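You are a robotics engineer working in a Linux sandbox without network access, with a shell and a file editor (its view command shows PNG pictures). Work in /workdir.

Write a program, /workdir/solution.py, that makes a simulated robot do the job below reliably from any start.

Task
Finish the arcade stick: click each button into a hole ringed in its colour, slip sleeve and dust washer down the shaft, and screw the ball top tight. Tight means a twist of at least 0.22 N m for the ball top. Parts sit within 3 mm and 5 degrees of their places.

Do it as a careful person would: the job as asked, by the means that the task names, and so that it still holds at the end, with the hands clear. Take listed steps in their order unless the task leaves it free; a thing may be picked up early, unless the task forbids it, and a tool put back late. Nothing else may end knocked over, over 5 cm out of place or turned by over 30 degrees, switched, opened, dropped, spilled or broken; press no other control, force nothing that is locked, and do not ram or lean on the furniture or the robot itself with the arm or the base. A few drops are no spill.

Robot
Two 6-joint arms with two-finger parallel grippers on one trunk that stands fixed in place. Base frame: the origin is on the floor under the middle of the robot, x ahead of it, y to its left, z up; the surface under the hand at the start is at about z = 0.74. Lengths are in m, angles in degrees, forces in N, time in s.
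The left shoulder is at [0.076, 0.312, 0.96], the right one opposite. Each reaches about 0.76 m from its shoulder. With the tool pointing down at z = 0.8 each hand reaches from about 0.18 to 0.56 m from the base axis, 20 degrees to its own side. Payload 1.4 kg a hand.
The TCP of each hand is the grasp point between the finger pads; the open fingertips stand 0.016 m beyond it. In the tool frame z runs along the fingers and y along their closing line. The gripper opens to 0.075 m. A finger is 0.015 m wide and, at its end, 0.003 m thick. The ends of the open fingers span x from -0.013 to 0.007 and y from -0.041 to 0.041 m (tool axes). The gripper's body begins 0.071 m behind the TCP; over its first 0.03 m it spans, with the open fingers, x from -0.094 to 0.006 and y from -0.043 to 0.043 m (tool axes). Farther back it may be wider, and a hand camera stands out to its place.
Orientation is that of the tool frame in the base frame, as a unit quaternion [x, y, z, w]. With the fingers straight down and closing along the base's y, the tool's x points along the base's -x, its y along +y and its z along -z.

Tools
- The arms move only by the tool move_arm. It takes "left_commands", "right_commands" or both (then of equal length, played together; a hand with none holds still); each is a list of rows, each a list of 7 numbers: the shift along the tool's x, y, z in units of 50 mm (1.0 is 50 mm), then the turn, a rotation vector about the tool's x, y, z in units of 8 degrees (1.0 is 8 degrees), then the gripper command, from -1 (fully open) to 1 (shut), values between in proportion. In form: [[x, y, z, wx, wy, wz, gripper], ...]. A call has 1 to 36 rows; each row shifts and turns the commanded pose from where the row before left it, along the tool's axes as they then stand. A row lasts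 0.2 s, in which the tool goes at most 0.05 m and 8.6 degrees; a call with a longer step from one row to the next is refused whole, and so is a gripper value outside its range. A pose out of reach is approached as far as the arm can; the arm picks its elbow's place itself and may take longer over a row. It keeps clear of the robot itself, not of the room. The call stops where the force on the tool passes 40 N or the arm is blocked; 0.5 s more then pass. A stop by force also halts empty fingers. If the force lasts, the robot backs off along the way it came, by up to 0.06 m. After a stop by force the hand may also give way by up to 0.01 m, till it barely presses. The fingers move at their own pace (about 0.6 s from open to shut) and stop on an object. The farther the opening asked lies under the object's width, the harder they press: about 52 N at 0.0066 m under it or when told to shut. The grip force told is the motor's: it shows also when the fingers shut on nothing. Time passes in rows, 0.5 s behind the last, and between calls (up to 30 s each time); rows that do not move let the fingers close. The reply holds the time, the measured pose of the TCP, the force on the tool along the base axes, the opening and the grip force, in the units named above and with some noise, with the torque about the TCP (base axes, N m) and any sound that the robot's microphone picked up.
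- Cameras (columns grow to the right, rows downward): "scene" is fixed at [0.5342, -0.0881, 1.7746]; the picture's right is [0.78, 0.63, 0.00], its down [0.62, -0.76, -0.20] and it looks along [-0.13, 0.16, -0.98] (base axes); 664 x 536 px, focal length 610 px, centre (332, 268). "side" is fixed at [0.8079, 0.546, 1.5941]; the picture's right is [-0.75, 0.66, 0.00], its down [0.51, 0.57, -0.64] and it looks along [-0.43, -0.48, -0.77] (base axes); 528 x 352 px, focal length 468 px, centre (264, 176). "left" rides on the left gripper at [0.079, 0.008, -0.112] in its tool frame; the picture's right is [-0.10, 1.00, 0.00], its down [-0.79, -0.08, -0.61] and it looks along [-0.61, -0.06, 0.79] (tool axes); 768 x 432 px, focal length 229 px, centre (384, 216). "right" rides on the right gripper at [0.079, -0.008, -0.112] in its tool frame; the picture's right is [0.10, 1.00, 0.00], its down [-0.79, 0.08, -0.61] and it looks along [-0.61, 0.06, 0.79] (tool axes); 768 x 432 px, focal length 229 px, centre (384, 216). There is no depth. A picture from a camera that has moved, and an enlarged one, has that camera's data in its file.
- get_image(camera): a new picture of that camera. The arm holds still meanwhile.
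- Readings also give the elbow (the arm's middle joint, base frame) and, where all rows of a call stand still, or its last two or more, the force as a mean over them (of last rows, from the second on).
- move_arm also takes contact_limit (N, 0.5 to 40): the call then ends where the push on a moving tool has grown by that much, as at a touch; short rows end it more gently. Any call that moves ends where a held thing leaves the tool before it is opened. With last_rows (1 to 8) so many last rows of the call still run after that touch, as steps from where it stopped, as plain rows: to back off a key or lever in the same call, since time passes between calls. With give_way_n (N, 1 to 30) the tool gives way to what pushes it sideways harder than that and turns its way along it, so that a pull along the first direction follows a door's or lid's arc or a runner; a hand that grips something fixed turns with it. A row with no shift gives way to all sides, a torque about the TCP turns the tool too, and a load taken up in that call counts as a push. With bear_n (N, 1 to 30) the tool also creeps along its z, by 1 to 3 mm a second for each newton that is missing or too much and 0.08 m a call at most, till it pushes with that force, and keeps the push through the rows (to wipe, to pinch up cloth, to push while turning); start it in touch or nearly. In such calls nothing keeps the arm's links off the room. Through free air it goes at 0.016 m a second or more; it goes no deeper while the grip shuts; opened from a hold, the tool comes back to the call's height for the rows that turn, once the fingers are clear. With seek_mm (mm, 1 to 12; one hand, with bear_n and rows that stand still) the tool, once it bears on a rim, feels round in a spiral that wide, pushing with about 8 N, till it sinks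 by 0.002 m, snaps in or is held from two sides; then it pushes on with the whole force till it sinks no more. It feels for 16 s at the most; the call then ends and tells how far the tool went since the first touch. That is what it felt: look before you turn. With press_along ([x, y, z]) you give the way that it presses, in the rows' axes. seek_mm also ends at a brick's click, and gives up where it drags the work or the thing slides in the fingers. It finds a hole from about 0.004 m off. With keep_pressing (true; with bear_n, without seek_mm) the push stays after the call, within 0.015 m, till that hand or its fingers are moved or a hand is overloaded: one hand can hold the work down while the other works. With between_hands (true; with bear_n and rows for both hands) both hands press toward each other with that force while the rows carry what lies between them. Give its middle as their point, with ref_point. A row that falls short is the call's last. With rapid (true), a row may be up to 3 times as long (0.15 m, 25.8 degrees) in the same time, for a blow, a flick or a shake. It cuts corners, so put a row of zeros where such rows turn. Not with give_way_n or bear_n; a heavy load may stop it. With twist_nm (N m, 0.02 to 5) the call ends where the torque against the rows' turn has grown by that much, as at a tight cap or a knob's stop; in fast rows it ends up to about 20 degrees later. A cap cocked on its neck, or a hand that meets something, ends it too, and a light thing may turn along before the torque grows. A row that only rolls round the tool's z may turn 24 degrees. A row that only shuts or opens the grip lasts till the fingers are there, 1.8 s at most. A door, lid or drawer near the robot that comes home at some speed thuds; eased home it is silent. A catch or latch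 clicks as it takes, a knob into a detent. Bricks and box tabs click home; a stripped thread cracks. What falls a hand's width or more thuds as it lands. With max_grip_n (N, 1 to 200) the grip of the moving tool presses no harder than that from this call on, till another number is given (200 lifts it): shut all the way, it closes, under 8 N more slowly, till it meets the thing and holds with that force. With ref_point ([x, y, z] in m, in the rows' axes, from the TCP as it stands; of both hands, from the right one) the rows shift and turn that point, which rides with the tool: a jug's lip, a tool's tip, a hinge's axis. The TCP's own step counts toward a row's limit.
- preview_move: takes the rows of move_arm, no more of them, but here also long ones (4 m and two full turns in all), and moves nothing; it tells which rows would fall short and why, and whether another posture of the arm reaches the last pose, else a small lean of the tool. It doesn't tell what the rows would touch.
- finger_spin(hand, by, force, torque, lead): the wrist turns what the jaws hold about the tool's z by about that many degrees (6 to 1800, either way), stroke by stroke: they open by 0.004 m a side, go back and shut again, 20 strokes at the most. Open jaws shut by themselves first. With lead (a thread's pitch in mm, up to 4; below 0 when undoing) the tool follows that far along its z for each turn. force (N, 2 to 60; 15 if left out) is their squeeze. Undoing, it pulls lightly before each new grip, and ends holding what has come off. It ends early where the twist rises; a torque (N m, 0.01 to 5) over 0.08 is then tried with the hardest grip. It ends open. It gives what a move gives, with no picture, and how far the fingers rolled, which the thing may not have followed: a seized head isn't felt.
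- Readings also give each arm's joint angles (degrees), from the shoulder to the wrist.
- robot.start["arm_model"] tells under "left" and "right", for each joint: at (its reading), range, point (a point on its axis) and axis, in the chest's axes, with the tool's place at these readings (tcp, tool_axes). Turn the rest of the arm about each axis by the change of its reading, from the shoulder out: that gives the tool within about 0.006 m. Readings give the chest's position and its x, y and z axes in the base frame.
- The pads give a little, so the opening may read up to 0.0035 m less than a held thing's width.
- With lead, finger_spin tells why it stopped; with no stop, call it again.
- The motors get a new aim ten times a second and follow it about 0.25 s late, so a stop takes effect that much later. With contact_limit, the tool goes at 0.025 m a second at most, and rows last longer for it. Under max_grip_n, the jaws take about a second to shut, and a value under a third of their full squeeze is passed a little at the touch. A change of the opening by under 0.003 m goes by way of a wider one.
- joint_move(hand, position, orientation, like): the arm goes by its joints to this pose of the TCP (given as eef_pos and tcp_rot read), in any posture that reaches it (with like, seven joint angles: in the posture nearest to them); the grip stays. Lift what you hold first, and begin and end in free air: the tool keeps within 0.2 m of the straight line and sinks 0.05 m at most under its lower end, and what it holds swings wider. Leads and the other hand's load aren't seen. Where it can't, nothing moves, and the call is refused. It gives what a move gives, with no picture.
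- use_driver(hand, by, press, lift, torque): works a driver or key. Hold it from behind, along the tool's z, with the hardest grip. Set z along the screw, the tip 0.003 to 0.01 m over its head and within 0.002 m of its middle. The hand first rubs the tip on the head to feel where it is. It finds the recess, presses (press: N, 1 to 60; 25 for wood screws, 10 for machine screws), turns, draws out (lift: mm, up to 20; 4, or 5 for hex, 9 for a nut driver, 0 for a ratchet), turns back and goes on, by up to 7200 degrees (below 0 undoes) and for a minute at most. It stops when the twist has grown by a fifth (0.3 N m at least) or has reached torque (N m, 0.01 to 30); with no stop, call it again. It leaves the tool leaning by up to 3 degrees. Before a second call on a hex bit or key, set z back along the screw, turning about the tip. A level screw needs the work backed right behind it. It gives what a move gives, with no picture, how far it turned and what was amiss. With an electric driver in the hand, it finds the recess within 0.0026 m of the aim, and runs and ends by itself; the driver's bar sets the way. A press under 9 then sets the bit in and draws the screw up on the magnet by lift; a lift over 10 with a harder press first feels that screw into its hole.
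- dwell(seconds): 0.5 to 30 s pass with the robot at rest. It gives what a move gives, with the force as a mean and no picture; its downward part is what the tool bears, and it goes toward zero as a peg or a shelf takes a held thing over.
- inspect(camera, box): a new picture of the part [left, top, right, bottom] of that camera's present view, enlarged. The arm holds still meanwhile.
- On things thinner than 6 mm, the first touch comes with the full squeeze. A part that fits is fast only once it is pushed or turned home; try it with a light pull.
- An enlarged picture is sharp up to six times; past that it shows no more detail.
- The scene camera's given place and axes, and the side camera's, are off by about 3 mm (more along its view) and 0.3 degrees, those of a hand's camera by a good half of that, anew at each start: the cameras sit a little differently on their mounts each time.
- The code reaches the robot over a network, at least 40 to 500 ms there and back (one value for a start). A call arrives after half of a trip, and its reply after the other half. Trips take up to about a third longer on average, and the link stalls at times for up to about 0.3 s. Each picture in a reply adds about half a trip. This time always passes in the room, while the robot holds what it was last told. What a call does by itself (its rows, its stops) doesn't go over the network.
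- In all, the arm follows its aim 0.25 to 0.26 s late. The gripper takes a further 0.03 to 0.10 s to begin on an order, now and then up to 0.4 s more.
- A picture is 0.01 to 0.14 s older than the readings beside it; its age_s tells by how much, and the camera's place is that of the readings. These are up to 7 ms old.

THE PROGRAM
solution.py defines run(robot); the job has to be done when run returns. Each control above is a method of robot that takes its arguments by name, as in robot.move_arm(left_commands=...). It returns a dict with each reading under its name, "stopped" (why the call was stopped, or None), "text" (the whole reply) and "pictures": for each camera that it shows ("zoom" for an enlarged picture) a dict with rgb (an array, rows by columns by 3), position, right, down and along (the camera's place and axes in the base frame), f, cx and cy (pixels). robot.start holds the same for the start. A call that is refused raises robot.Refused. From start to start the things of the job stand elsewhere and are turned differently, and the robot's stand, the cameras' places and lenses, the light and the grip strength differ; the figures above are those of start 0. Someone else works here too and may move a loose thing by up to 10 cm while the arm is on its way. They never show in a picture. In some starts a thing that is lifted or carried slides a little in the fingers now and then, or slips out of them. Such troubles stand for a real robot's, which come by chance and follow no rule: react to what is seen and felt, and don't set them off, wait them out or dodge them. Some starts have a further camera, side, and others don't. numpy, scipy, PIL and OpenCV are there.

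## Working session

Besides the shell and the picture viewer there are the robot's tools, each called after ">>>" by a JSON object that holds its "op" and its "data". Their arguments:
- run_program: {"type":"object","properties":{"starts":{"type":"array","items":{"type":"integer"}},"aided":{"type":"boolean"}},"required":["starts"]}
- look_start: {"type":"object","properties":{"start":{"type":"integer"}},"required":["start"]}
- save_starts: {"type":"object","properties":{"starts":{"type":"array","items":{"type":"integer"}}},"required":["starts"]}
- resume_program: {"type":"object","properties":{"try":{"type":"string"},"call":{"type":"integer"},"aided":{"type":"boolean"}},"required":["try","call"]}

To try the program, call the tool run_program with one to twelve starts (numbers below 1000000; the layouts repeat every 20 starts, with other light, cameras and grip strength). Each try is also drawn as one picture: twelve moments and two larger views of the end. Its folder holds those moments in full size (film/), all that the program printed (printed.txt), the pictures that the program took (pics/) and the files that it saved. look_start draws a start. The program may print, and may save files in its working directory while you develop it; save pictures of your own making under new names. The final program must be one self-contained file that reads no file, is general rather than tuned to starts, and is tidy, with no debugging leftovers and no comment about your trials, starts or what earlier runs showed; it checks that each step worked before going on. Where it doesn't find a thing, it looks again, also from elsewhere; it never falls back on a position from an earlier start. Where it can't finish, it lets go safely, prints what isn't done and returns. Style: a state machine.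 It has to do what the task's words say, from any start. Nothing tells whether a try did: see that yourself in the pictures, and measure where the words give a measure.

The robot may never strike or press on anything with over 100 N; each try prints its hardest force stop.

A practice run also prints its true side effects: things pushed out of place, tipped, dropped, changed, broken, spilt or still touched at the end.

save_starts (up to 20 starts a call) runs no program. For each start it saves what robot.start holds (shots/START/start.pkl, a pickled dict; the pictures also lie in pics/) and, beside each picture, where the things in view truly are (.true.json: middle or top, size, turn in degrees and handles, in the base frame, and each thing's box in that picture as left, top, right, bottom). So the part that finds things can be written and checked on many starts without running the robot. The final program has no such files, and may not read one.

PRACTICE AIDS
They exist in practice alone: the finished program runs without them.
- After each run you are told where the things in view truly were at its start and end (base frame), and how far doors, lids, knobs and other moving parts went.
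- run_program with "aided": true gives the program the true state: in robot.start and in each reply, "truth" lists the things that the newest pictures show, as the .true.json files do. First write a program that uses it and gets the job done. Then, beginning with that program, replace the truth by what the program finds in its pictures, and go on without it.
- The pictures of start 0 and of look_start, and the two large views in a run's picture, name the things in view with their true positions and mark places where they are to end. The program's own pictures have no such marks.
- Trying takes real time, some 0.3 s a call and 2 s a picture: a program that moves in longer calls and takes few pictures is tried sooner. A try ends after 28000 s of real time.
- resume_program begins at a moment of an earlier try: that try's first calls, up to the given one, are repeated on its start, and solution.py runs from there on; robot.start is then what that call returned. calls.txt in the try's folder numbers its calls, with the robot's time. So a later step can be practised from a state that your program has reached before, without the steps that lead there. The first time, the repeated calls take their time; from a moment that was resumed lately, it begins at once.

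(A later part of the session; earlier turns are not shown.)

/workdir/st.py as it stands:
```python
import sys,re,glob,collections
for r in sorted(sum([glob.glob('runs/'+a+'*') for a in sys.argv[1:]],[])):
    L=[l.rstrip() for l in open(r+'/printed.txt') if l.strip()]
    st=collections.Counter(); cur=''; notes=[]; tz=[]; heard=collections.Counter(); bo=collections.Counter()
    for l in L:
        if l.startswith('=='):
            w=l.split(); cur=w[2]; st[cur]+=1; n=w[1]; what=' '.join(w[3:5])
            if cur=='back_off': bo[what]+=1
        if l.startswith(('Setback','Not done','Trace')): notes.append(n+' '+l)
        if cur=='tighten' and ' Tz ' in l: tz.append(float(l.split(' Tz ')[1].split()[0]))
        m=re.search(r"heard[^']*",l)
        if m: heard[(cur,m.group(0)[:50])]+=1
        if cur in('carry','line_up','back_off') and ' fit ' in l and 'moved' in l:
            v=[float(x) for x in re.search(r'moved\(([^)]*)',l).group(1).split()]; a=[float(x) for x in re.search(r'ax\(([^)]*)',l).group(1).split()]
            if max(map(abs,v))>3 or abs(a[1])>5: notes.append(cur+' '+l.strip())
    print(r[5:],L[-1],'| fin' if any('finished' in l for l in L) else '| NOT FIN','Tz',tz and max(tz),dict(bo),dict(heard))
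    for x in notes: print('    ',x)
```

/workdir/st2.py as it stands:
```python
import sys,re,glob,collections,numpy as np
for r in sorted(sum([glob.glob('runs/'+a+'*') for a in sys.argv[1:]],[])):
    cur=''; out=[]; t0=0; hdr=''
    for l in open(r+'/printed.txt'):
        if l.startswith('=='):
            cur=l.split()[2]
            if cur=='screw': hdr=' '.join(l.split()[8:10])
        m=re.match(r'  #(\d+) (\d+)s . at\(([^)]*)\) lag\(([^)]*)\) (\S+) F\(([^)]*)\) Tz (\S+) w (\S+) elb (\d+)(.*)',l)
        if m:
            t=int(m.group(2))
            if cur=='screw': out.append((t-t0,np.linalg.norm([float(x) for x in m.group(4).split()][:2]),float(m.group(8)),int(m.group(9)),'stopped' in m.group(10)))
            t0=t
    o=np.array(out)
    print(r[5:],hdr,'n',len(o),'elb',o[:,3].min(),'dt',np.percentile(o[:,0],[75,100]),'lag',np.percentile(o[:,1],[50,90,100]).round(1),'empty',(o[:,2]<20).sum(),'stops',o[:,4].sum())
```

>>> {"op": "run_program", "data": {"starts": [49,51,42,46]}}

```text
start 49: the program ran to its end; ended at 326 s after 207 calls; force stops 0; side effects: none; picture: runs/016_start49/film.png
truly, at the start (base frame, m): arcade stick case middle [0.395, 0.04, 0.79], turned -84.0 degrees; shaft sleeve middle [0.452, 0.252, 0.761], turned 96.0 degrees; dust washer middle [0.435, 0.3, 0.76], turned 96.0 degrees; red arcade button middle [0.413, -0.149, 0.762], turned 96.0 degrees; green arcade button middle [0.31, 0.223, 0.762], turned 96.0 degrees; yellow arcade button middle [0.356, -0.219, 0.762], turned 96.0 degrees; blue arcade button middle [0.367, 0.293, 0.762], turned 96.0 degrees; blue arcade button middle [0.349, -0.155, 0.762], turned 96.0 degrees; red arcade button middle [0.304, 0.286, 0.762], turned 96.0 degrees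; green arcade button middle [0.374, 0.229, 0.762], turned 96.0 degrees; yellow arcade button middle [0.42, -0.212, 0.762], turned 96.0 degrees; white arcade button middle [0.475, -0.142, 0.762], turned 96.0 degrees; white arcade button middle [0.481, -0.206, 0.762], turned 96.0 degrees; ball top middle [0.425, 0.22, 0.764], turned 96.0 degrees; red t-shirt middle [0.627, 0.503, 0.809], its own corners (two of the hem, then the upper outer ends) [[0.785, 0.544, 0.798], [0.783, 0.453, 0.8], [0.68, 0.402, 0.809], [0.684, 0.602, 0.808]], the middle of its top edge [0.807, 0.499, 0.785], 28% lying open
truly, at the end (base frame, m): arcade stick case middle [0.396, 0.041, 0.79], turned -84.0 degrees; shaft sleeve middle [0.382, 0.125, 0.811], turned 51.0 degrees; dust washer middle [0.382, 0.125, 0.799], turned 67.0 degrees; red arcade button middle [0.413, -0.149, 0.762], turned 96.0 degrees; green arcade button middle [0.311, 0.223, 0.762], turned 96.0 degrees; yellow arcade button middle [0.356, -0.219, 0.762], turned 96.0 degrees; blue arcade button middle [0.368, 0.293, 0.762], turned 96.0 degrees; blue arcade button middle [0.35, -0.155, 0.762], turned 96.0 degrees; red arcade button middle [0.304, 0.287, 0.762], turned 96.0 degrees; green arcade button middle [0.374, 0.229, 0.762], turned 96.0 degrees; yellow arcade button middle [0.42, -0.212, 0.762], turned 96.0 degrees; white arcade button middle [0.475, -0.142, 0.762], turned 96.0 degrees; white arcade button middle [0.481, -0.206, 0.762], turned 96.0 degrees; ball top middle [0.382, 0.125, 0.84], turned 117.0 degrees; red t-shirt middle [0.627, 0.503, 0.809], its own corners (two of the hem, then the upper outer ends) [[0.785, 0.544, 0.798], [0.783, 0.453, 0.8], [0.68, 0.402, 0.809], [0.684, 0.602, 0.808]], the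 middle of its top edge [0.807, 0.499, 0.785], 28% lying open; teal t-shirt middle [0.627, 0.503, 0.789], its own corners (two of the hem, then the upper outer ends) [[0.785, 0.544, 0.786], [0.783, 0.453, 0.787], [0.68, 0.402, 0.788], [0.684, 0.602, 0.788]], the middle of its top edge [0.81, 0.499, 0.781], 29% lying open

start 51: the program ran to its end; ended at 392 s after 229 calls; force stops 0; side effects: none; picture: runs/016_start51/film.png
truly, at the start (base frame, m): arcade stick case middle [0.424, -0.055, 0.79], turned -91.0 degrees; shaft sleeve middle [0.506, 0.148, 0.761], turned 89.0 degrees; dust washer middle [0.495, 0.197, 0.76], turned 89.0 degrees; red arcade button middle [0.418, -0.245, 0.762], turned 89.0 degrees; green arcade button middle [0.361, 0.136, 0.762], turned 89.0 degrees; yellow arcade button middle [0.353, -0.308, 0.762], turned 89.0 degrees; blue arcade button middle [0.427, 0.199, 0.762], turned 89.0 degrees; blue arcade button middle [0.354, -0.244, 0.762], turned 89.0 degrees; red arcade button middle [0.363, 0.2, 0.762], turned 89.0 degrees; green arcade button middle [0.425, 0.135, 0.762], turned 89.0 degrees; yellow arcade button middle [0.417, -0.309, 0.762], turned 89.0 degrees; white arcade button middle [0.48, -0.246, 0.762], turned 89.0 degrees; white arcade button middle [0.479, -0.31, 0.762], turned 89.0 degrees; ball top middle [0.475, 0.119, 0.764], turned 89.0 degrees; frame bar middle [0.52, 0.619, 0.749], turned -180.0 degrees; red t-shirt middle [0.626, 0.403, 0.809], its own corners (two of the hem, then the upper outer ends) [[0.785, 0.444, 0.798], [0.783, 0.354, 0.8], [0.679, 0.302, 0.809], [0.684, 0.503, 0.808]], the middle of its top edge [0.807, 0.399, 0.785], 28% lying open
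truly, at the end (base frame, m): arcade stick case middle [0.424, -0.054, 0.79], turned -91.0 degrees; shaft sleeve middle [0.419, 0.03, 0.811], turned 66.0 degrees; dust washer middle [0.419, 0.031, 0.799], turned 66.0 degrees; red arcade button middle [0.418, -0.245, 0.762], turned 89.0 degrees; green arcade button middle [0.361, 0.137, 0.762], turned 89.0 degrees; yellow arcade button middle [0.353, -0.307, 0.762], turned 89.0 degrees; blue arcade button middle [0.427, 0.199, 0.762], turned 89.0 degrees; blue arcade button middle [0.354, -0.243, 0.762], turned 89.0 degrees; red arcade button middle [0.363, 0.201, 0.762], turned 89.0 degrees; green arcade button middle [0.425, 0.135, 0.762], turned 89.0 degrees; yellow arcade button middle [0.417, -0.309, 0.762], turned 89.0 degrees; white arcade button middle [0.48, -0.246, 0.762], turned 89.0 degrees; white arcade button middle [0.479, -0.31, 0.762], turned 89.0 degrees; ball top middle [0.419, 0.031, 0.84], turned 115.0 degrees; red t-shirt middle [0.626, 0.403, 0.809], its own corners (two of the hem, then the upper outer ends) [[0.785, 0.444, 0.798], [0.783, 0.354, 0.8], [0.679, 0.302, 0.809], [0.684, 0.503, 0.808]], the middle of its top edge [0.807, 0.399, 0.785], 28% lying open; teal t-shirt middle [0.627, 0.403, 0.789], its own corners (two of the hem, then the upper outer ends) [[0.785, 0.445, 0.786], [0.783, 0.353, 0.787], [0.679, 0.302, 0.788], [0.684, 0.503, 0.788]], the middle of its top edge [0.81, 0.399, 0.781], 29% lying open

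start 42: the program ran to its end; ended at 343 s after 201 calls; force stops 0; side effects: none; picture: runs/016_start42/film.png
truly, at the start (base frame, m): arcade stick case middle [0.481, -0.024, 0.79], turned -88.0 degrees; shaft sleeve middle [0.551, 0.184, 0.761], turned 92.0 degrees; dust washer middle [0.537, 0.232, 0.76], turned 92.0 degrees; red arcade button middle [0.487, -0.214, 0.762], turned 92.0 degrees; green arcade button middle [0.408, 0.163, 0.762], turned 92.0 degrees; yellow arcade button middle [0.426, -0.281, 0.762], turned 92.0 degrees; blue arcade button middle [0.469, 0.229, 0.762], turned 92.0 degrees; blue arcade button middle [0.423, -0.217, 0.762], turned 92.0 degrees; red arcade button middle [0.405, 0.227, 0.762], turned 92.0 degrees; green arcade button middle [0.472, 0.165, 0.762], turned 92.0 degrees; yellow arcade button middle [0.49, -0.278, 0.762], turned 92.0 degrees; white arcade button middle [0.549, -0.212, 0.762], turned 92.0 degrees; white arcade button middle [0.552, -0.276, 0.762], turned 92.0 degrees; ball top middle [0.522, 0.152, 0.764], turned 92.0 degrees
truly, at the end (base frame, m): arcade stick case middle [0.483, -0.025, 0.79], turned -88.0 degrees; shaft sleeve middle [0.474, 0.059, 0.811], turned 54.0 degrees; dust washer middle [0.474, 0.059, 0.799], turned 71.0 degrees; red arcade button middle [0.487, -0.215, 0.762], turned 92.0 degrees; green arcade button middle [0.408, 0.162, 0.762], turned 92.0 degrees; yellow arcade button middle [0.426, -0.281, 0.762], turned 92.0 degrees; blue arcade button middle [0.47, 0.229, 0.762], turned 92.0 degrees; blue arcade button middle [0.424, -0.217, 0.762], turned 92.0 degrees; red arcade button middle [0.406, 0.226, 0.762], turned 92.0 degrees; green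 arcade button middle [0.472, 0.165, 0.762], turned 92.0 degrees; yellow arcade button middle [0.49, -0.279, 0.762], turned 92.0 degrees; white arcade button middle [0.549, -0.212, 0.762], turned 92.0 degrees; white arcade button middle [0.552, -0.276, 0.762], turned 92.0 degrees; ball top middle [0.474, 0.06, 0.84], turned 108.0 degrees

start 46: the program ran to its end; ended at 323 s after 195 calls; force stops 0; side effects: none; picture: runs/016_start46/film.png
truly, at the start (base frame, m): arcade stick case middle [0.373, 0.005, 0.79], turned -90.0 degrees; shaft sleeve middle [0.449, 0.211, 0.761], turned 90.0 degrees; dust washer middle [0.437, 0.26, 0.76], turned 90.0 degrees; red arcade button middle [0.372, -0.185, 0.762], turned 90.0 degrees; green arcade button middle [0.306, 0.195, 0.762], turned 90.0 degrees; yellow arcade button middle [0.309, -0.249, 0.762], turned 90.0 degrees; blue arcade button middle [0.369, 0.259, 0.762], turned 90.0 degrees; blue arcade button middle [0.308, -0.185, 0.762], turned 90.0 degrees; red arcade button middle [0.305, 0.259, 0.762], turned 90.0 degrees; green arcade button middle [0.37, 0.195, 0.762], turned 90.0 degrees; yellow arcade button middle [0.373, -0.249, 0.762], turned 90.0 degrees; white arcade button middle [0.434, -0.184, 0.762], turned 90.0 degrees; white arcade button middle [0.435, -0.248, 0.762], turned 90.0 degrees; ball top middle [0.42, 0.181, 0.764], turned 90.0 degrees; kit board middle [0.373, 0.005, 0.751], turned -90.0 degrees
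truly, at the end (base frame, m): arcade stick case middle [0.372, 0.006, 0.79], turned -89.0 degrees; shaft sleeve middle [0.365, 0.091, 0.811], turned 43.0 degrees; dust washer middle [0.366, 0.09, 0.799], turned 63.0 degrees; red arcade button middle [0.372, -0.184, 0.762], turned 90.0 degrees; green arcade button middle [0.305, 0.195, 0.762], turned 90.0 degrees; yellow arcade button middle [0.308, -0.249, 0.762], turned 90.0 degrees; blue arcade button middle [0.369, 0.26, 0.762], turned 90.0 degrees; blue arcade button middle [0.308, -0.185, 0.762], turned 90.0 degrees; red arcade button middle [0.305, 0.259, 0.762], turned 90.0 degrees; green arcade button middle [0.369, 0.196, 0.762], turned 90.0 degrees; yellow arcade button middle [0.372, -0.248, 0.762], turned 90.0 degrees; white arcade button middle [0.434, -0.184, 0.762], turned 90.0 degrees; white arcade button middle [0.434, -0.248, 0.762], turned 90.0 degrees; ball top middle [0.365, 0.091, 0.84], turned 114.0 degrees; red t-shirt middle [0.626, 0.453, 0.809], its own corners (two of the hem, then the upper outer ends) [[0.785, 0.494, 0.798], [0.783, 0.404, 0.8], [0.679, 0.352, 0.809], [0.684, 0.553, 0.808]], the middle of its top edge [0.807, 0.449, 0.785], 28% lying open; teal t-shirt middle [0.627, 0.453, 0.789], its own corners (two of the hem, then the upper outer ends) [[0.785, 0.495, 0.786], [0.783, 0.403, 0.787], [0.679, 0.352, 0.788], [0.684, 0.553, 0.788]], the middle of its top edge [0.81, 0.449, 0.781], 29% lying open
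```

```bash
cd /workdir && python st.py 016; python st2.py 016; grep -h -E 'skew|calib' runs/016*/printed.txt; for r in runs/016*; do grep -h placed $r/printed.txt | awk '{printf "%.1f ", $4}'; echo; done; awk '/== .* start_thread/{f=1} f' runs/016_start49/printed.txt | grep -v '^$' | grep -v ' fit ' | cut -c1-130 | sed -n '1,24p;100,140p'
```

```text
016_start42 END calls 201 wall 539 | fin Tz 0.44 {} {}
016_start46 END calls 195 wall 516 | fin Tz 0.43 {} {}
016_start49 END calls 207 wall 526 | fin Tz 0.46 {} {}
016_start51 END calls 229 wall 588 | fin Tz 0.44 {} {}
     #14 Setback in approach: the sleeve isn't where it was seen
016_start42 lean 12 n 48 elb 51.0 dt [6. 7.] lag [ 3.7  8.2 12.1] empty 0 stops 1.0
016_start46 lean 10 n 48 elb 103.0 dt [6. 7.] lag [1.5 3.1 4.7] empty 0 stops 1.0
016_start49 lean 10 n 48 elb 103.0 dt [6. 7.] lag [2.  4.5 6.2] empty 0 stops 1.0
016_start51 lean 10 n 48 elb 80.0 dt [6. 7.] lag [1.9 4.1 5.8] empty 0 stops 1.0
    calib left True (1.0 1.1 -2.8)
    skew [0.18 1.23 0.  ]
    calib left True (-2.5 -0.0 2.9)
    skew [1.29 0.37 0.  ]
    calib left True (2.4 0.5 -1.8)
    skew [ 0.16 -2.77  0.  ]
    calib right True (3.9 -0.9 -4.8)
    calib left True (1.5 1.8 -1.0)
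    skew [1.94 0.27 0.  ]
-1.2 0.8 30.9 30.4 29.9 29.4 28.9 28.4 27.9 27.4 27.0 26.4 26.0 25.4 25.1 25.2 
-1.2 0.9 30.8 30.2 29.7 29.3 28.8 28.4 27.9 27.2 26.9 26.4 25.9 25.5 25.3 24.9 
0.0 0.8 31.0 30.5 30.0 29.5 29.0 28.5 28.0 27.6 26.9 26.4 26.0 25.5 25.2 25.2 
-1.0 -0.6 30.9 30.4 29.9 29.4 28.9 28.4 28.0 27.5 26.9 26.5 26.0 25.4 25.2 25.2 
== #114 start_thread ball top left (-6.0 85.0) lean 10 swing -70 tries 0
  #115 110s l at(-4.0 88.3 52.9) lag(0.8 1.5 3.7) 0.7 F(-5.4 3.8 -0.4) Tz 0.06 w 34.2 elb 103  
  #116 112s l at(-5.4 88.4 54.8) lag(-0.6 1.6 -11.1) 0.3 F(-2.2 2.3 -8.7) Tz 0.03 w 34.2 elb 103  
  #117 113s l at(-4.2 87.8 53.1) lag(0.5 1.0 -1.7) 0.4 F(-5.4 3.9 0.9) Tz -0.01 w 34.2 elb 103  
  #118 114s l at(-4.7 87.5 53.4) lag(0.1 0.7 -1.4) 0.4 F(-1.0 0.9 -0.3) Tz -0.01 w 62.8 elb 103  
    #119 pnp 340 0.84 jump(-0.1 0.5 0.0) 0.8
    placed 31.0 -> 31.007295599225117
== #120 screw ball top left (-6.0 85.0) lean 10 swing -70 tries 0
  #121 120s l at(-8.4 81.2 50.3) lag(-1.2 -2.0 -1.0) 0.4 F(-1.6 0.4 -0.5) Tz -0.01 w 62.8 elb 105  
  #122 123s l at(-7.0 81.9 51.3) lag(0.2 -1.2 0.0) 0.2 F(1.2 -0.8 0.0) Tz 0.02 w 34.5 elb 105  
  #123 128s l at(-4.1 88.9 50.0) lag(0.6 2.1 0.8) 0.6 F(-1.5 1.3 0.9) Tz 0.03 w 34.5 elb 103  
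  #124 130s l at(-4.4 87.4 50.2) lag(0.4 0.6 1.0) 0.5 F(-0.2 0.6 0.5) Tz -0.02 w 63.5 elb 103  
    #125 pnp 343 0.84 jump(-0.1 0.1 0.2) 0.1
    placed 31.007295599225117 -> 30.48374031781738
== #126 screw ball top left (-6.0 85.0) lean 10 swing -70 tries 1
  #127 136s l at(-8.5 80.9 49.5) lag(-1.3 -2.3 -1.2) 0.6 F(2.8 -0.4 0.1) Tz -0.05 w 63.5 elb 105  
  #128 139s l at(-7.3 82.6 49.8) lag(-0.1 -0.6 -0.9) 0.2 F(-1.3 -0.3 -0.2) Tz 0.01 w 34.5 elb 105  
  #129 144s l at(-3.9 88.6 49.0) lag(0.9 1.9 0.3) 1.1 F(2.0 -0.4 1.3) Tz 0.06 w 34.5 elb 103  
  #130 146s l at(-3.9 88.4 48.6) lag(0.9 1.6 -0.1) 0.6 F(1.1 -0.7 0.8) Tz 0.04 w 62.6 elb 103  
    #131 pnp 335 0.84 jump(-0.2 0.2 -0.1) 0.0
    placed 30.48374031781738 -> 29.985443762078773
== #132 screw ball top left (-6.0 85.0) lean 10 swing -70 tries 2
  #133 152s l at(-6.7 81.5 47.9) lag(0.6 -1.6 -2.3) 0.3 F(-0.3 0.2 1.8) Tz 0.04 w 62.6 elb 105  
  #134 155s l at(-8.0 81.6 48.4) lag(-0.8 -1.6 -1.8) 0.4 F(-0.2 0.1 0.9) Tz 0.03 w 34.7 elb 105  
  #200 317s l at(-8.2 86.3 43.4) lag(-0.5 0.5 -2.0) 3.7 F(-1.3 -0.7 -0.2) Tz 0.37 w 33.7 elb 104  
  #201 318s l at(-8.4 86.3 43.4) lag(-0.7 0.4 -2.0) 3.8 F(-1.1 -1.6 -1.2) Tz 0.44 w 33.7 elb 104  
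  #202 320s l at(-8.4 86.3 43.4) lag(-0.8 0.4 -2.0) 4.2 F(-0.3 -1.2 -0.6) Tz 0.46 w 33.7 elb 104  
  #203 321s l at(-7.7 87.8 43.2) lag(0.0 1.8 -2.2) 1.6 F(-2.0 -0.9 -0.2) Tz 0.04 w 62.6 elb 104  
    #204 pnp 433 0.88 jump(-0.3 -0.8 -0.6) 0.4
    placed 25.24082967400497 -> 25.21379000311852
== #205 plan ball top left (-6.0 85.0) lean 10 swing -70 tries 12
== #205 finish ball top left (-6.0 85.0) lean 10 swing -70 tries 12
  #206 323s l at(-6.8 85.0 45.6) lag(1.2 -0.3 0.7) 0.8 F(-0.4 0.2 0.0) Tz 0.03 w 74.7 elb 104  
  #207 326s l at(-101.7 400.9 160.6) lag(-4.4 -1.8 -1.4) 0.6 F(-1.6 -2.3 -2.1) Tz 0.02 w 74.7 elb 114  
== #207 report ball top left (-6.0 85.0) lean 10 swing -70 tries 12
The arcade stick is finished.
END calls 207 wall 526
```

```bash
cd /workdir && ls && ls src && cat mk.sh && wc -l src/*.py && cat src/c_job.py
```

```text
__pycache__
dv.py
exp0.py
geo0.py
lg.py
lib0.py
mk.sh
mont.py
pics
runs
shots
solution.py
sor0.py
src
src_bak1
src_bak2
src_bak3
st.py
st2.py
st3.py
start0
t1.py
t10.py
t11.py
t12.py
t2.py
t20.py
t21.py
t22.py
t23.py
t24.pkl
t24.py
t25.py
t26.py
t27.py
t28.py
t29.py
t3.py
t4.py
t5.py
t6.py
t7.py
t8.py
t9.py
v.png
v_walls.png
vis0.py
a_vision.py
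b_hand.py
c_job.py
x1.py
x2.py
x3.py
x4.py
x5.py
z_dev.py
#!/bin/bash
# usage: mk.sh [extra dev file] | mk.sh final
cd /workdir
if [ "$1" = final ]; then cat src/a_vision.py src/b_hand.py src/c_job.py > solution.py; else cat src/a_vision.py src/b_hand.py src/c_job.py src/z_dev.py $1 > solution.py; fi
python -c "import solution" && wc -l solution.py
  544 src/a_vision.py
  233 src/b_hand.py
  647 src/c_job.py
    2 src/x1.py
   25 src/x2.py
   28 src/x3.py
   29 src/x4.py
    2 src/x5.py
  114 src/z_dev.py
 1624 total


# ---------------------------------------------------------------------------------- the job

@dataclass(eq=False)
class Part:
    """A loose part and its pose in the case frame."""
    kind: Kind
    pose: np.ndarray

    @property
    def centre(self):
        return apply(self.pose, middle(self.kind))

    @property
    def grip_point(self):
        return apply(self.pose, UP * self.kind.grip_z)


@dataclass(eq=False)
class Seat:
    """Where a part goes. Its foot is lined up at the height gate, within tolerance, and let go at release."""
    kind: Kind
    point: np.ndarray
    gate: float
    release: float
    tolerance: float
    hole: Hole = None


BUTTON_SEATS = [Seat(BUTTONS[hole.colour], hole.centre, 3, -11, 1.1, hole) for hole in HOLES]
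SHAFT_SEATS = [Seat(SLEEVE, SHAFT, SHAFT_TOP + 2.5, 13, 0.8),
               Seat(WASHER, SHAFT, SLEEVE.height + 3.5, 8, 0.9),
               Seat(BALL, SHAFT, SHAFT_TOP + 2.5, SHAFT_TOP - 4, 0.7)]
HOOK_OFFSET, HOOK_TIP = -2.6, 14
TIGHTENING_TORQUE = 0.36
SETBACKS_PER_SEAT, SETBACKS_IN_ALL = 7, 30


def box_distance(points, centre, half):
    out = np.abs(points - centre) - half
    return np.linalg.norm(np.maximum(out, 0), axis=1) + np.minimum(out.max(1), 0)


def post_distance(points, centre, radius, half_height):
    flat = np.column_stack([np.linalg.norm((points - centre)[:, :2], axis=1), points[:, 2] - centre[2]])
    return box_distance(flat, 0, np.array([radius, half_height]))


class Job:
    """The state machine. Each state is a method that returns the next state or raises Trouble."""

    def __init__(self, robot):
        self.robot = robot
        self.hands = [Hand(robot, side) for side in ("left", "right")]
        self.todo = BUTTON_SEATS + SHAFT_SEATS
        self.begun = {}  # seats to which a part has been carried, with the hand and its lean
        self.loose, self.misses, self.searched = [], [], False
        self.setbacks, self.tries = Counter(), 0
        self.hand = self.part = self.seat = None
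        self.held = None  # the held part's pose in the tool's frame
        self.lean = self.swing = 0.0
        self.ball_height, self.free_torques = 0.0, []
        found = find_case(View(robot.start["pictures"]["scene"]), [])
        self.set_case(found[0] if found else shift(STRAIGHT_AHEAD))

    def work(self, state):
        while state:
            try:
                state = state()
            except (Trouble, self.robot.Refused) as trouble:
                print(f"Setback in {state.__name__}: {trouble}")
                self.setbacks[self.seat] += 1
                state = self.after_setback(state)

    def after_setback(self, state):
        last_resorts = {self.put_back: self.retreat, self.retreat: self.finish, self.finish: self.report}
        return last_resorts.get(state, self.retreat if self.held is None else self.put_back)

    def set_case(self, case):
        self.case = case
        for hand in self.hands:
            hand.base = inverse(case)
            hand.pose = hand.told

    @property
    def filled(self):
        """The holes in which a button sits or may sit."""
        return [seat.hole for seat in BUTTON_SEATS if seat not in self.todo or (seat in self.begun and self.held is None)]

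    # ------------------------------------------------------------------ seeing

    def look(self, slack_mm, slack_deg, afresh=False):
        """Takes a picture with the working hand and corrects its pose by the rings, where they show."""
        hand = self.hand
        view = hand.picture()
        fingers = view.hidden
        if self.held is not None:
            kind, pose = self.seat.kind, inverse(hand.eye) @ self.held
            view.hidden = lambda points: fingers(points) | behind_part(points, np.zeros(3), kind, pose, 1.5)
        guess = inverse(view.pose) @ vote_case(view) if afresh else inverse(hand.camera)
        fit = fit_panel(view, guess, self.filled, inverse(hand.eye)[:3, 3], slack_mm, slack_deg)
        view.hidden = fingers
        hand.located = fit is not None
        if fit and afresh:
            self.set_case(view.pose @ guess)
        if fit:
            hand.pose = inverse(hand.eye @ fit.pose)
        return view

    def locate(self, slack_mm=3, slack_deg=1):
        """Finds the hand's pose at a place from which the rings have to show."""
        for search in ((slack_mm, slack_deg), (10, 3), (8, 3, True)):
            self.look(*search)
            if self.hand.located:
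                return
        raise Trouble("the rings can't be made out")

    def close_up(self, point, radius):
        """An enlarged picture of a place, in which the fingers and the case hide what lies behind them."""
        hand = self.hand
        view = hand.picture(apply(inverse(hand.pose), point), radius)
        fingers, camera = view.hidden, hand.camera
        view.hidden = lambda points: fingers(points) | behind_case(apply(camera, points), camera[:3, 3])
        return view

    def see_part(self, slack_mm):
        """Corrects the pose of the part that is to be picked up."""
        hand, part = self.hand, self.part
        view = self.close_up(part.centre, 22 + slack_mm)
        fit = fit_part(view, part.kind, inverse(hand.camera) @ part.pose, slack_mm, 2)
        if not fit:
            self.misses.append(part.pose[:3, 3])
            raise Trouble(f"the {part.kind.name} isn't where it was seen")
        part.pose = hand.camera @ fit.pose

    def feel_held(self):
        if self.held is not None and self.hand.opening < self.seat.kind.width - 6:
            self.held = None
            raise Trouble(f"the {self.seat.kind.name} has slipped out of the fingers")

    def see_held(self):
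        """Measures how the part sits in the fingers."""
        hand, kind = self.hand, self.seat.kind
        self.feel_held()
        view = hand.picture(apply(self.held, middle(kind)), 25)
        best = None
        for slack_mm, slack_deg in ((3, 3), (8, 15)):
            fit = fit_part(view, kind, inverse(hand.eye) @ self.held, slack_mm, 0.01 if kind is BALL else slack_deg)
            if fit and (not best or fit.share > best.share):
                best = fit
            if best and best.share > 0.75:
                break
        if not best:
            raise Trouble(f"the {kind.name} can't be made out in the fingers")
        self.held = hand.eye @ best.pose

    def see_placed(self, height):
        """The height of the part's foot on its seat's axis, near an expected one, or None if it isn't there."""
        kind, point = self.seat.kind, self.seat.point
        guess = shift(point + UP * height)
        view, camera = self.close_up(apply(guess, middle(kind)), 28), self.hand.camera
        fit = fit_part(view, kind, inverse(camera) @ guess, 4, 0.01 if kind is BALL else 2)
        if not fit:
            return None
        rise = UP * kind.grip_z if self.seat.hole else middle(kind)
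        eye, sight = camera[:3, 3], apply(camera @ fit.pose, rise) - camera[:3, 3]
        nearest = eye + sight * ((point - eye)[:2] @ sight[:2]) / (sight[:2] @ sight[:2]) - point
        return nearest[2] - rise[2] if length(nearest[:2]) < 2.5 else None

    def wanted(self, kind):
        """How many more loose parts of a kind there have to be."""
        return (sum(seat.kind is kind and seat not in self.begun for seat in self.todo)
                - sum(part.kind is kind for part in self.loose))

    def collect(self, views):
        """Adds the likeliest sightings of the parts that are still wanted to the loose ones."""
        def doubt(point):
            return 0.2 * ((ground(point) == 0) + sum(length(point - miss) < 15 for miss in self.misses))
        for kind in filter(self.wanted, KINDS):
            sightings = [(score - doubt(point), point)
                         for view, case in views for score, point in find_loose(view, case, kind, self.filled)]
            for score, point in sorted(sightings, key=lambda sighting: -sighting[0]):
                part = Part(kind, shift(point))
                apart = all(length(part.centre - other.centre) > 0.6 * other.kind.width for other in self.loose)
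                if score > 0.25 and apart and self.wanted(kind):
                    self.loose.append(part)

    # ------------------------------------------------------------------ moving

    def beside_board(self, hand, x, y, z, heading):
        """A pose beyond the hand's own end of the board, with x and z in the base frame."""
        return hand.base @ frame(tool_rotation(hand.sign * heading, 5), (x, self.case[1, 3] + hand.sign * y, z))

    def park(self, hand):
        if not hand.parked:
            goal = self.beside_board(hand, 255, 390, 960, 0)
            hand.parked = hand.go(raised(hand.pose, goal[2, 3] - 55), goal)

    def posts(self):
        """What stands up from the panel and the board: centre, radius and half height of each."""
        ball_on = SHAFT_SEATS[-1] in self.begun and self.held is None
        posts = [(SHAFT, 7, SHAFT_TOP + 30 * ball_on)] + [(hole.centre, hole.radius, 8) for hole in self.filled]
        return posts + [(part.centre, part.kind.width / 2, part.kind.height / 2 + 2)
                        for part in self.loose if part is not self.part]

    def travel(self, goal, opening=None):
        """Goes up, across and down, just high enough for the fingers and their load to pass over everything."""
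        hand = self.hand
        way = np.linspace(hand.pose[:3, 3], goal[:3, 3], 25)
        tops = [centre[2] + half for centre, radius, half in self.posts()
                if np.linalg.norm((way - centre)[:, :2], axis=1).min() < radius + 45]
        height = max(tops + [4]) + 11 + (18 if self.held is None else length(self.held[:3, 3]) + 3)
        arrived = hand.go(raised(hand.pose, height), raised(goal, height), goal,
                          opening=opening, pace=35 if self.held is None else 25)
        self.feel_held()
        if not arrived or length(hand.lag()) > MOST_LAG:
            raise Trouble("the hand didn't get through")

    def take_up(self, hand):
        """Makes a hand the working one: the other is parked, its camera measured and its pose found."""
        for other in self.hands:
            if other is not hand:
                self.park(other)
        fresh = hand.parked or hand is not self.hand
        self.hand = hand
        for place in ((245, 400, 850, 20), (215, 385, 835, 35), (270, 420, 885, 10)):
            if not hand.calibrated:
                hand.go(self.beside_board(hand, *place))
                hand.calibrate()
        if not hand.calibrated:
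            raise Trouble(f"the {hand.side} fingertips can't be made out")
        if fresh:
            x, y, z = ((-50, 110, 110), (-70, 70, 140), (-20, 150, 130))[sum(self.setbacks.values()) % 3]
            point = np.array([x, y * hand.sign - 40, z], float)
            self.travel(frame(tool_rotation(hand.heading(point), 20), point))
            self.locate(8, 3)

    def clearance(self, pose, opening):
        """How far the gripper stays from the case, the shaft and the other parts."""
        points = apply(pose, gripper_points(opening))
        distances = [box_distance(points, UP * -30, np.append(CASE_HALF, 30))]
        return min(distance.min() for distance in distances + [post_distance(points, *post) for post in self.posts()])

    def grasp_pose(self, swing):
        rotation = tool_rotation(self.hand.heading(self.part.centre) + swing, self.lean)
        return placed(rotation, self.part.kind.pad, self.part.grip_point)

    def best_swing(self):
        """The turn of the hand about the upright that leaves the most room round the part."""
        kind = self.part.kind

        def cost(swing):
            pose = self.grasp_pose(swing)
            room = self.clearance(pose, kind.width + 2 * kind.gap)
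            return max(6 - room, 0) + abs(swing) / 40 + max(LEAST_BEND - self.hand.bend(shift(UP * 30) @ pose), 0)
        return min(range(-90, 91, 10), key=cost)

    @staticmethod
    def least_lean(hand, part, seat):
        """The least lean of the fingers with which the arm reaches both the part and its seat, or None."""
        places = [(part.grip_point + UP * 30, 0), (seat.point + UP * (seat.gate + seat.kind.grip_z + 12), 0)]
        if seat.kind is BALL:
            places += [(seat.point + UP * 45, swing) for swing in (-45, 45)]
        for lean in range(10, 47):
            if all(hand.bend(placed(tool_rotation(hand.heading(point) + swing, lean), seat.kind.pad, point))
                   >= LEAST_BEND - max(lean - 30, 0) for point, swing in places):
                return lean
        return None

    def ways(self, seats):
        """Pairs seats with loose parts so that the arms stretch least: hand, part, seat and lean of each pair."""
        efforts, ways = np.full((len(seats), len(self.loose)), 1e6), {}
        for (row, seat), (column, part), hand in product(enumerate(seats), enumerate(self.loose), self.hands):
            lean = self.least_lean(hand, part, seat) if part.kind is seat.kind else None
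            if lean is not None:
                effort = lean ** 2 + 150 * (part.centre[1] * hand.sign < 0) + length(part.centre - seat.point) ** 2 / 1000
                if effort < efforts[row, column]:
                    efforts[row, column], ways[row, column] = effort, (hand, part, seat, lean)
        return [ways[pair] for pair in zip(*linear_sum_assignment(efforts)) if pair in ways]

    def over_seat(self, tool_point, height, swing=0):
        """The tool's pose that has a point of it at a height over the seat, turned about the upright."""
        rotation = tool_rotation(self.hand.heading(self.seat.point) + swing, self.lean)
        return placed(rotation, tool_point, self.seat.point + UP * height)

    def held_pose(self, foot):
        """The tool's pose that has the held part upright with its foot at a point."""
        rotation = tool_rotation(self.hand.heading(foot), self.lean)
        axis = rotation @ self.held[:3, 2]
        rotation = turn(unit(np.cross(axis, UP)) * angle_between(axis, UP)) @ rotation
        return placed(rotation, self.held[:3, 3], foot)
< truncated lines 365-378 >
...'s frame."""
        return (inverse(self.seat_frame()) @ self.hand.pose @ self.held)[:3, 3]

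    def comes_loose(self):
        """Pulls lightly at the held part and tells whether it rises."""
        hand = self.hand
        height = hand.pose[2, 3]
        hand.push(UP * (13 + hand.lag()[2]), pace=5)
        return hand.pose[2, 3] > height + 4

    def stroke_reach(self):
        """How far the hand can swing either way round the ball."""
        return max(swing for swing in range(30, 91, 5) if swing == 30 or all(
            self.hand.bend(self.over_seat(BALL.pad, SHAFT_TOP + 12, side * swing)) >= LEAST_BEND - 3 for side in (-1, 1)))

    def stroke(self, height, end, **options):
        """Swings the hand round the shaft to an angle, with the pads on a ball whose foot is at a height."""
        closing = (inverse(self.seat_frame()) @ self.hand.pose)[:3, 1]
        start = np.degrees(np.arctan2(-closing[0], closing[1]))
        poses = [self.over_seat(BALL.pad, height + BALL.grip_z, swing)
                 for swing in np.linspace(start, end, int(abs(end - start) / 33) + 2)[1:]]
        return self.hand.go(*poses, pace=10, pivot=BALL.pad, **options)

    def let_go_of_ball(self):
        """Opens the fingers wide and measures how high the ball is on the shaft."""
        self.hand.grip(BALL.width + 28)
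        self.held = None
        self.locate()
        height = self.see_placed(self.ball_height)
        if height is None:
            raise Trouble("the ball top isn't on the shaft")
        self.ball_height = height

    def grip_ball(self, swing, force):
        self.stroke(self.ball_height - 2, swing)
        self.hand.grip(0, max_grip_n=force)
        if abs(self.hand.opening - BALL.width + 1) > 3:
            raise Trouble("the grip missed the ball top")

    def done(self):
        self.todo.remove(self.seat)
        del self.begun[self.seat]
        return self.plan

    # ------------------------------------------------------------------ states: finding and fetching

    def survey(self):
        """Finds the case and the loose parts with the fixed cameras, with the hands out of the way."""
        for hand in self.hands:
            self.park(hand)
        self.loose, self.searched = [], False
        for camera in [name for name in ("scene", "side") if name in self.robot.start["pictures"]]:
            view = View(self.robot.get_image(camera=camera)["pictures"][camera])
            found = find_case(view, self.filled)
            if not found:
                continue
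            if not self.loose:
                self.set_case(found[0])
            tiles = [zoomed(self.robot, camera, view.focal, view.centre, view.size, apply(found[1], (0, y, BOARD_Z)), 170)
                     for y in (-225, 0, 225)]
            self.collect([(tile, found[1]) for tile in tiles])
            if not any(map(self.wanted, KINDS)):
                break
        return self.plan

    def search(self):
        """Looks for what the fixed cameras don't show with the hand cameras, over both ends of the board."""
        self.searched = True
        for hand in filter(lambda _: any(map(self.wanted, KINDS)), self.hands):
            self.take_up(hand)
            views = []
            for x, y in ((-70, 120), (-70, 250), (-10, 190)):
                self.travel(frame(tool_rotation(0, 15), (x, y * hand.sign, 100)), opening=75)
                views.append((self.look(8, 3), inverse(hand.camera)))
            self.collect(views)
        return self.plan

    def plan(self):
        """Chooses the next seat, the part for it and the hand. The buttons come first, in any order."""
        hopeful = [seat for seat in self.todo if self.setbacks[seat] < SETBACKS_PER_SEAT]
        seats = [seat for seat in hopeful if seat.hole] or [seat for seat in self.todo if not seat.hole][:1]
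        if not seats or seats[0] not in hopeful or sum(self.setbacks.values()) >= SETBACKS_IN_ALL:
            return self.finish
        self.tries = 0
        self.seat = min(seats, key=lambda seat: seat not in self.begun)
        if self.seat in self.begun:
            hand, self.lean = self.begun[self.seat]
            self.take_up(hand)
            return self.revisit
        ways = self.ways(seats)
        if not ways and not self.searched:
            return self.search
        if not ways:
            raise Trouble(f"no {self.seat.kind.name} is in sight and in reach")
        hand, self.part, self.seat, self.lean = min(
            ways, key=lambda way: (self.setbacks[way[2]], way[0] is not self.hand, way[1].centre[0]))
        self.take_up(hand)
        return self.gauge if self.seat.kind is BALL else self.approach

    def gauge(self):
        """Swings the empty hand over the shaft, to learn the part of its error that turns with the wrist."""
        hand, height, sightings = self.hand, SHAFT_TOP + 10, []
        self.travel(self.over_seat(BALL.pad, height + BALL.grip_z), opening=BALL.width + 28)
        for side in (1, -1):
            self.stroke(height, side * self.stroke_reach())
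            self.locate(5, 1.5)
            sightings.append(np.column_stack([hand.told[:3, :2], hand.offset]))
        change, seen = sightings[0] - sightings[1], hand.pose
        hand.skew[:2] += np.linalg.lstsq(change[:, :2], change[:, 2], rcond=None)[0]
        hand.pose = seen
        self.stroke(height, 0)
        return self.approach

    def approach(self):
        part, kind = self.part, self.part.kind
        self.swing = self.best_swing()
        for room in (110, 30) if ground(part.centre) == TABLE_Z else (30,):
            hover = shift(UP * (kind.height - kind.grip_z + room)) @ self.grasp_pose(self.swing)
            self.travel(hover, kind.width + 2 * kind.gap)
            self.look(6, 2)
            self.see_part(14)
        return self.grasp

    def grasp(self):
        hand, part, kind = self.hand, self.part, self.part.kind
        stages = [(0, 1.3 if kind is WASHER else 2.5)]
        if not self.seat.hole:
            stages.insert(0, (kind.height - kind.grip_z + 9, 6))
        for height, tolerance in stages:
            for step in range(6):
                hand.nudge(shift(UP * height) @ self.grasp_pose(self.swing), kind.pad, 0.9 if step else 1.0)
                self.see_part(4)
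                miss = apply(hand.pose, kind.pad) - part.grip_point - UP * height
                if length(miss[:2]) < 2.4 and abs(miss[2]) < tolerance:
                    break
            else:
                if length(miss) > tolerance + 2.5:
                    raise Trouble(f"the fingers don't get round the {kind.name}")
        hand.grip(0, max_grip_n=200)
        if abs(hand.opening - kind.width + 1) > 3:
            raise Trouble(f"the grip missed the {kind.name}")
        self.held = inverse(hand.pose) @ shift(part.pose[:3, 3])
        self.held[1, 3] -= apply(self.held, UP * kind.grip_z)[1]
        self.loose.remove(part)
        self.begun[self.seat] = hand, self.lean
        return self.carry

    def carry(self):
        self.travel(self.held_pose(self.seat.point + UP * (14 if self.seat.hole else SHAFT_TOP + 12)))
        self.see_held()
        return self.line_up

    # ------------------------------------------------------------------ states: fitting

    def line_up(self):
        seat, checked = self.seat, False
        outward, tip = (HOOK_OFFSET, HOOK_TIP) if seat.kind is WASHER else (0, 0)

        def there(step):
            miss = self.foot() - (outward, 0, seat.gate)
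            return length(miss[:2]) < seat.tolerance + 0.05 * step and abs(miss[2]) < 2.5
        for step in range(20):
            self.locate()
            if not checked and there(step):
                self.see_held()
                checked = True
            if there(step):
                return self.hook if seat.kind is WASHER else self.insert
            foot = self.foot()
            caution = 8 if length(foot[:2] - (outward, 0)) > 3.5 else 0.3 * max(foot[2] - seat.gate - 10, 0)
            self.steer(outward, seat.gate + caution, tip)
        return self.back_off

    def hook(self):
        """Lowers the near edge of the tipped washer's hole beside the sleeve and slides the rest over it."""
        self.steer(2 * HOOK_OFFSET, SLEEVE.height - 3, HOOK_TIP, 1.0)
        for _ in range(7):
            self.locate()
            outward, aside, height = self.foot()
            if height < SLEEVE.height - 3.5:
                return self.insert
            if outward > 2.2:
                break
            self.hand.push(self.seat_frame()[:3, :3] @ (2.2, -aside, -1.2), pace=2)
        return self.back_off

    def insert(self):
        seat = self.seat
        for step in range(8):
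            height = self.foot()[2]
            if height < seat.release + 2.5:
                return self.drop_in if seat.hole else self.start_thread if seat.kind is BALL else self.let_down
            if self.hand.lag()[2] > 7:
                break
            self.steer(0, max(height - (10 if step else 7.5), seat.release), gain=1.0)
            self.locate()
        return self.back_off

    def back_off(self):
        """Lifts a part that has met a rim, to line it up anew."""
        self.tries += 1
        if self.tries > 8:
            raise Trouble(f"the {self.seat.kind.name} doesn't go on")
        self.hand.go(self.held_pose(self.seat.point + UP * (self.seat.gate + 10)), pace=8)
        self.see_held()
        return self.line_up

    def drop_in(self):
        """Lets the button drop into its hole."""
        self.hand.grip(self.seat.kind.width + 5)
        self.held = None
        return self.press

    def press(self):
        """Clicks the button home with the shut fingertips."""
        hand, tip = self.hand, TIP - (1.5, 0, 0)
        hand.go(self.over_seat(tip, 26), pace=12)
        hand.grip(0)
        self.locate()
        hand.nudge(self.over_seat(tip, 12), tip, 1.0)
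        for depth in (20, 10, 10):
            hand.push(-UP * depth, pace=4)
            clicked = "snap" in hand.heard
            if clicked:
                break
        hand.go(self.over_seat(tip, 30), opening=45, pace=15)
        self.locate()
        height = self.see_placed(SEATED_Z)
        if height is None or height > SEATED_Z + (2.5 if clicked else 0.9):
            raise Trouble(f"the {self.seat.kind.name} hasn't clicked in")
        return self.done()

    def let_down(self):
        """Lets the sleeve or the washer slide the rest of the way and checks that it lies on the panel."""
        hand, kind = self.hand, self.seat.kind
        hand.grip(kind.width + 10)
        self.held = None
        hand.push(UP * 30, pace=15)
        self.locate()
        height = self.see_placed(0)
        if height is None or height > 2.5:
            raise Trouble(f"the {kind.name} isn't down on the panel")
        return self.done()

    def start_thread(self):
        """Gives the ball its first turn and tries with a light pull whether the thread has taken."""
        self.ball_height = SHAFT_TOP - 3
        self.stroke(self.ball_height - 4, -self.stroke_reach(), twist_nm=0.2)
        self.feel_held()
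        if self.comes_loose():
            return self.back_off
        self.hand.push(UP * self.hand.lag()[2])
        self.let_go_of_ball()
        self.tries = 0
        return self.screw

    def screw(self):
        """One stroke down the thread, with a light grip. The ball is home when the twist rises near the shoulder."""
        reach = self.stroke_reach()
        self.grip_ball(reach, 15)
        free = self.stroke(self.ball_height - 4, -reach, twist_nm=0.2)
        if free and self.ball_height > SHOULDER_TOP + 1.5:
            self.free_torques.append(self.hand.torque[2])
        self.let_go_of_ball()
        self.tries += 1
        turns = self.tries * reach / 180
        if self.ball_height < SHOULDER_TOP + 1.5 and (not free or turns > 9):
            return self.tighten
        if turns > 12:
            raise Trouble("the ball top doesn't run down its thread")
        return self.screw

    def tighten(self):
        """Turns the ball on in small steps till the wrist bears the torque, over and above its own friction."""
        hand, torques = self.hand, [0.0]
        friction = np.clip(np.median(self.free_torques or [0.15]), 0, 0.25)
        self.grip_ball(30, 200)
        while len(torques) < 20 and np.mean(torques[-2:]) < TIGHTENING_TORQUE:
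            hand.twist(-3, BALL.pad)
            torques.append(hand.torque[2] - friction)
        self.let_go_of_ball()
        if np.mean(torques[-2:]) < TIGHTENING_TORQUE or self.ball_height > SHOULDER_TOP + 1.5:
            raise Trouble("the ball top isn't tight")
        return self.done()

    # ------------------------------------------------------------------ states: recovering and ending

    def put_back(self):
        """Sets the held part down where it came from, unless it is fast."""
        hand, place = self.hand, self.part.pose[:3, 3]
        if self.comes_loose():
            self.travel(self.held_pose(place + UP * 12))
            for height in (6, 2, -1):
                self.look(6, 2)
                hand.nudge(self.held_pose(place + UP * height), self.held[:3, 3])
            del self.begun[self.seat]
        return self.retreat

    def retreat(self):
        """Lets go and lifts the hand clear, to look at everything anew."""
        hand, self.held = self.hand, None
        if hand and not hand.parked:
            hand.grip(min(hand.opening + 12, 75))
            hand.go(raised(hand.pose, 100), pace=20)
        return self.survey

    def revisit(self):
        """Looks at a seat at which a step broke off and goes on from what is found there."""
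        seat, kind = self.seat, self.seat.kind
        self.travel(self.over_seat(kind.pad, seat.gate + kind.height + 15), opening=kind.width + 28)
        self.locate(5, 1.5)
        lowest = SEATED_Z if seat.hole else SHOULDER_TOP if kind is BALL else 0
        sightings = (self.see_placed(height) for height in np.arange(lowest, seat.gate - 3, 6))
        height = next((height for height in sightings if height is not None), None)
        if height is None:
            del self.begun[seat]
            return self.retreat
        if seat.hole:
            return self.press
        if kind is BALL:
            self.ball_height = height
            return self.screw
        if height < 2.5:
            return self.done()
        self.part = Part(kind, shift(seat.point + UP * height))
        self.loose.append(self.part)
        return self.approach

    def finish(self):
        for hand in self.hands:
            if not hand.parked:
                hand.grip(min(hand.opening + 12, 75))
                self.park(hand)
        return self.report

    def report(self):
        print("Not done: " + ", ".join(seat.kind.name for seat in self.todo) if self.todo else "The arcade stick is finished.")


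def run(robot):
    job = Job(robot)
    job.work(job.survey)
```

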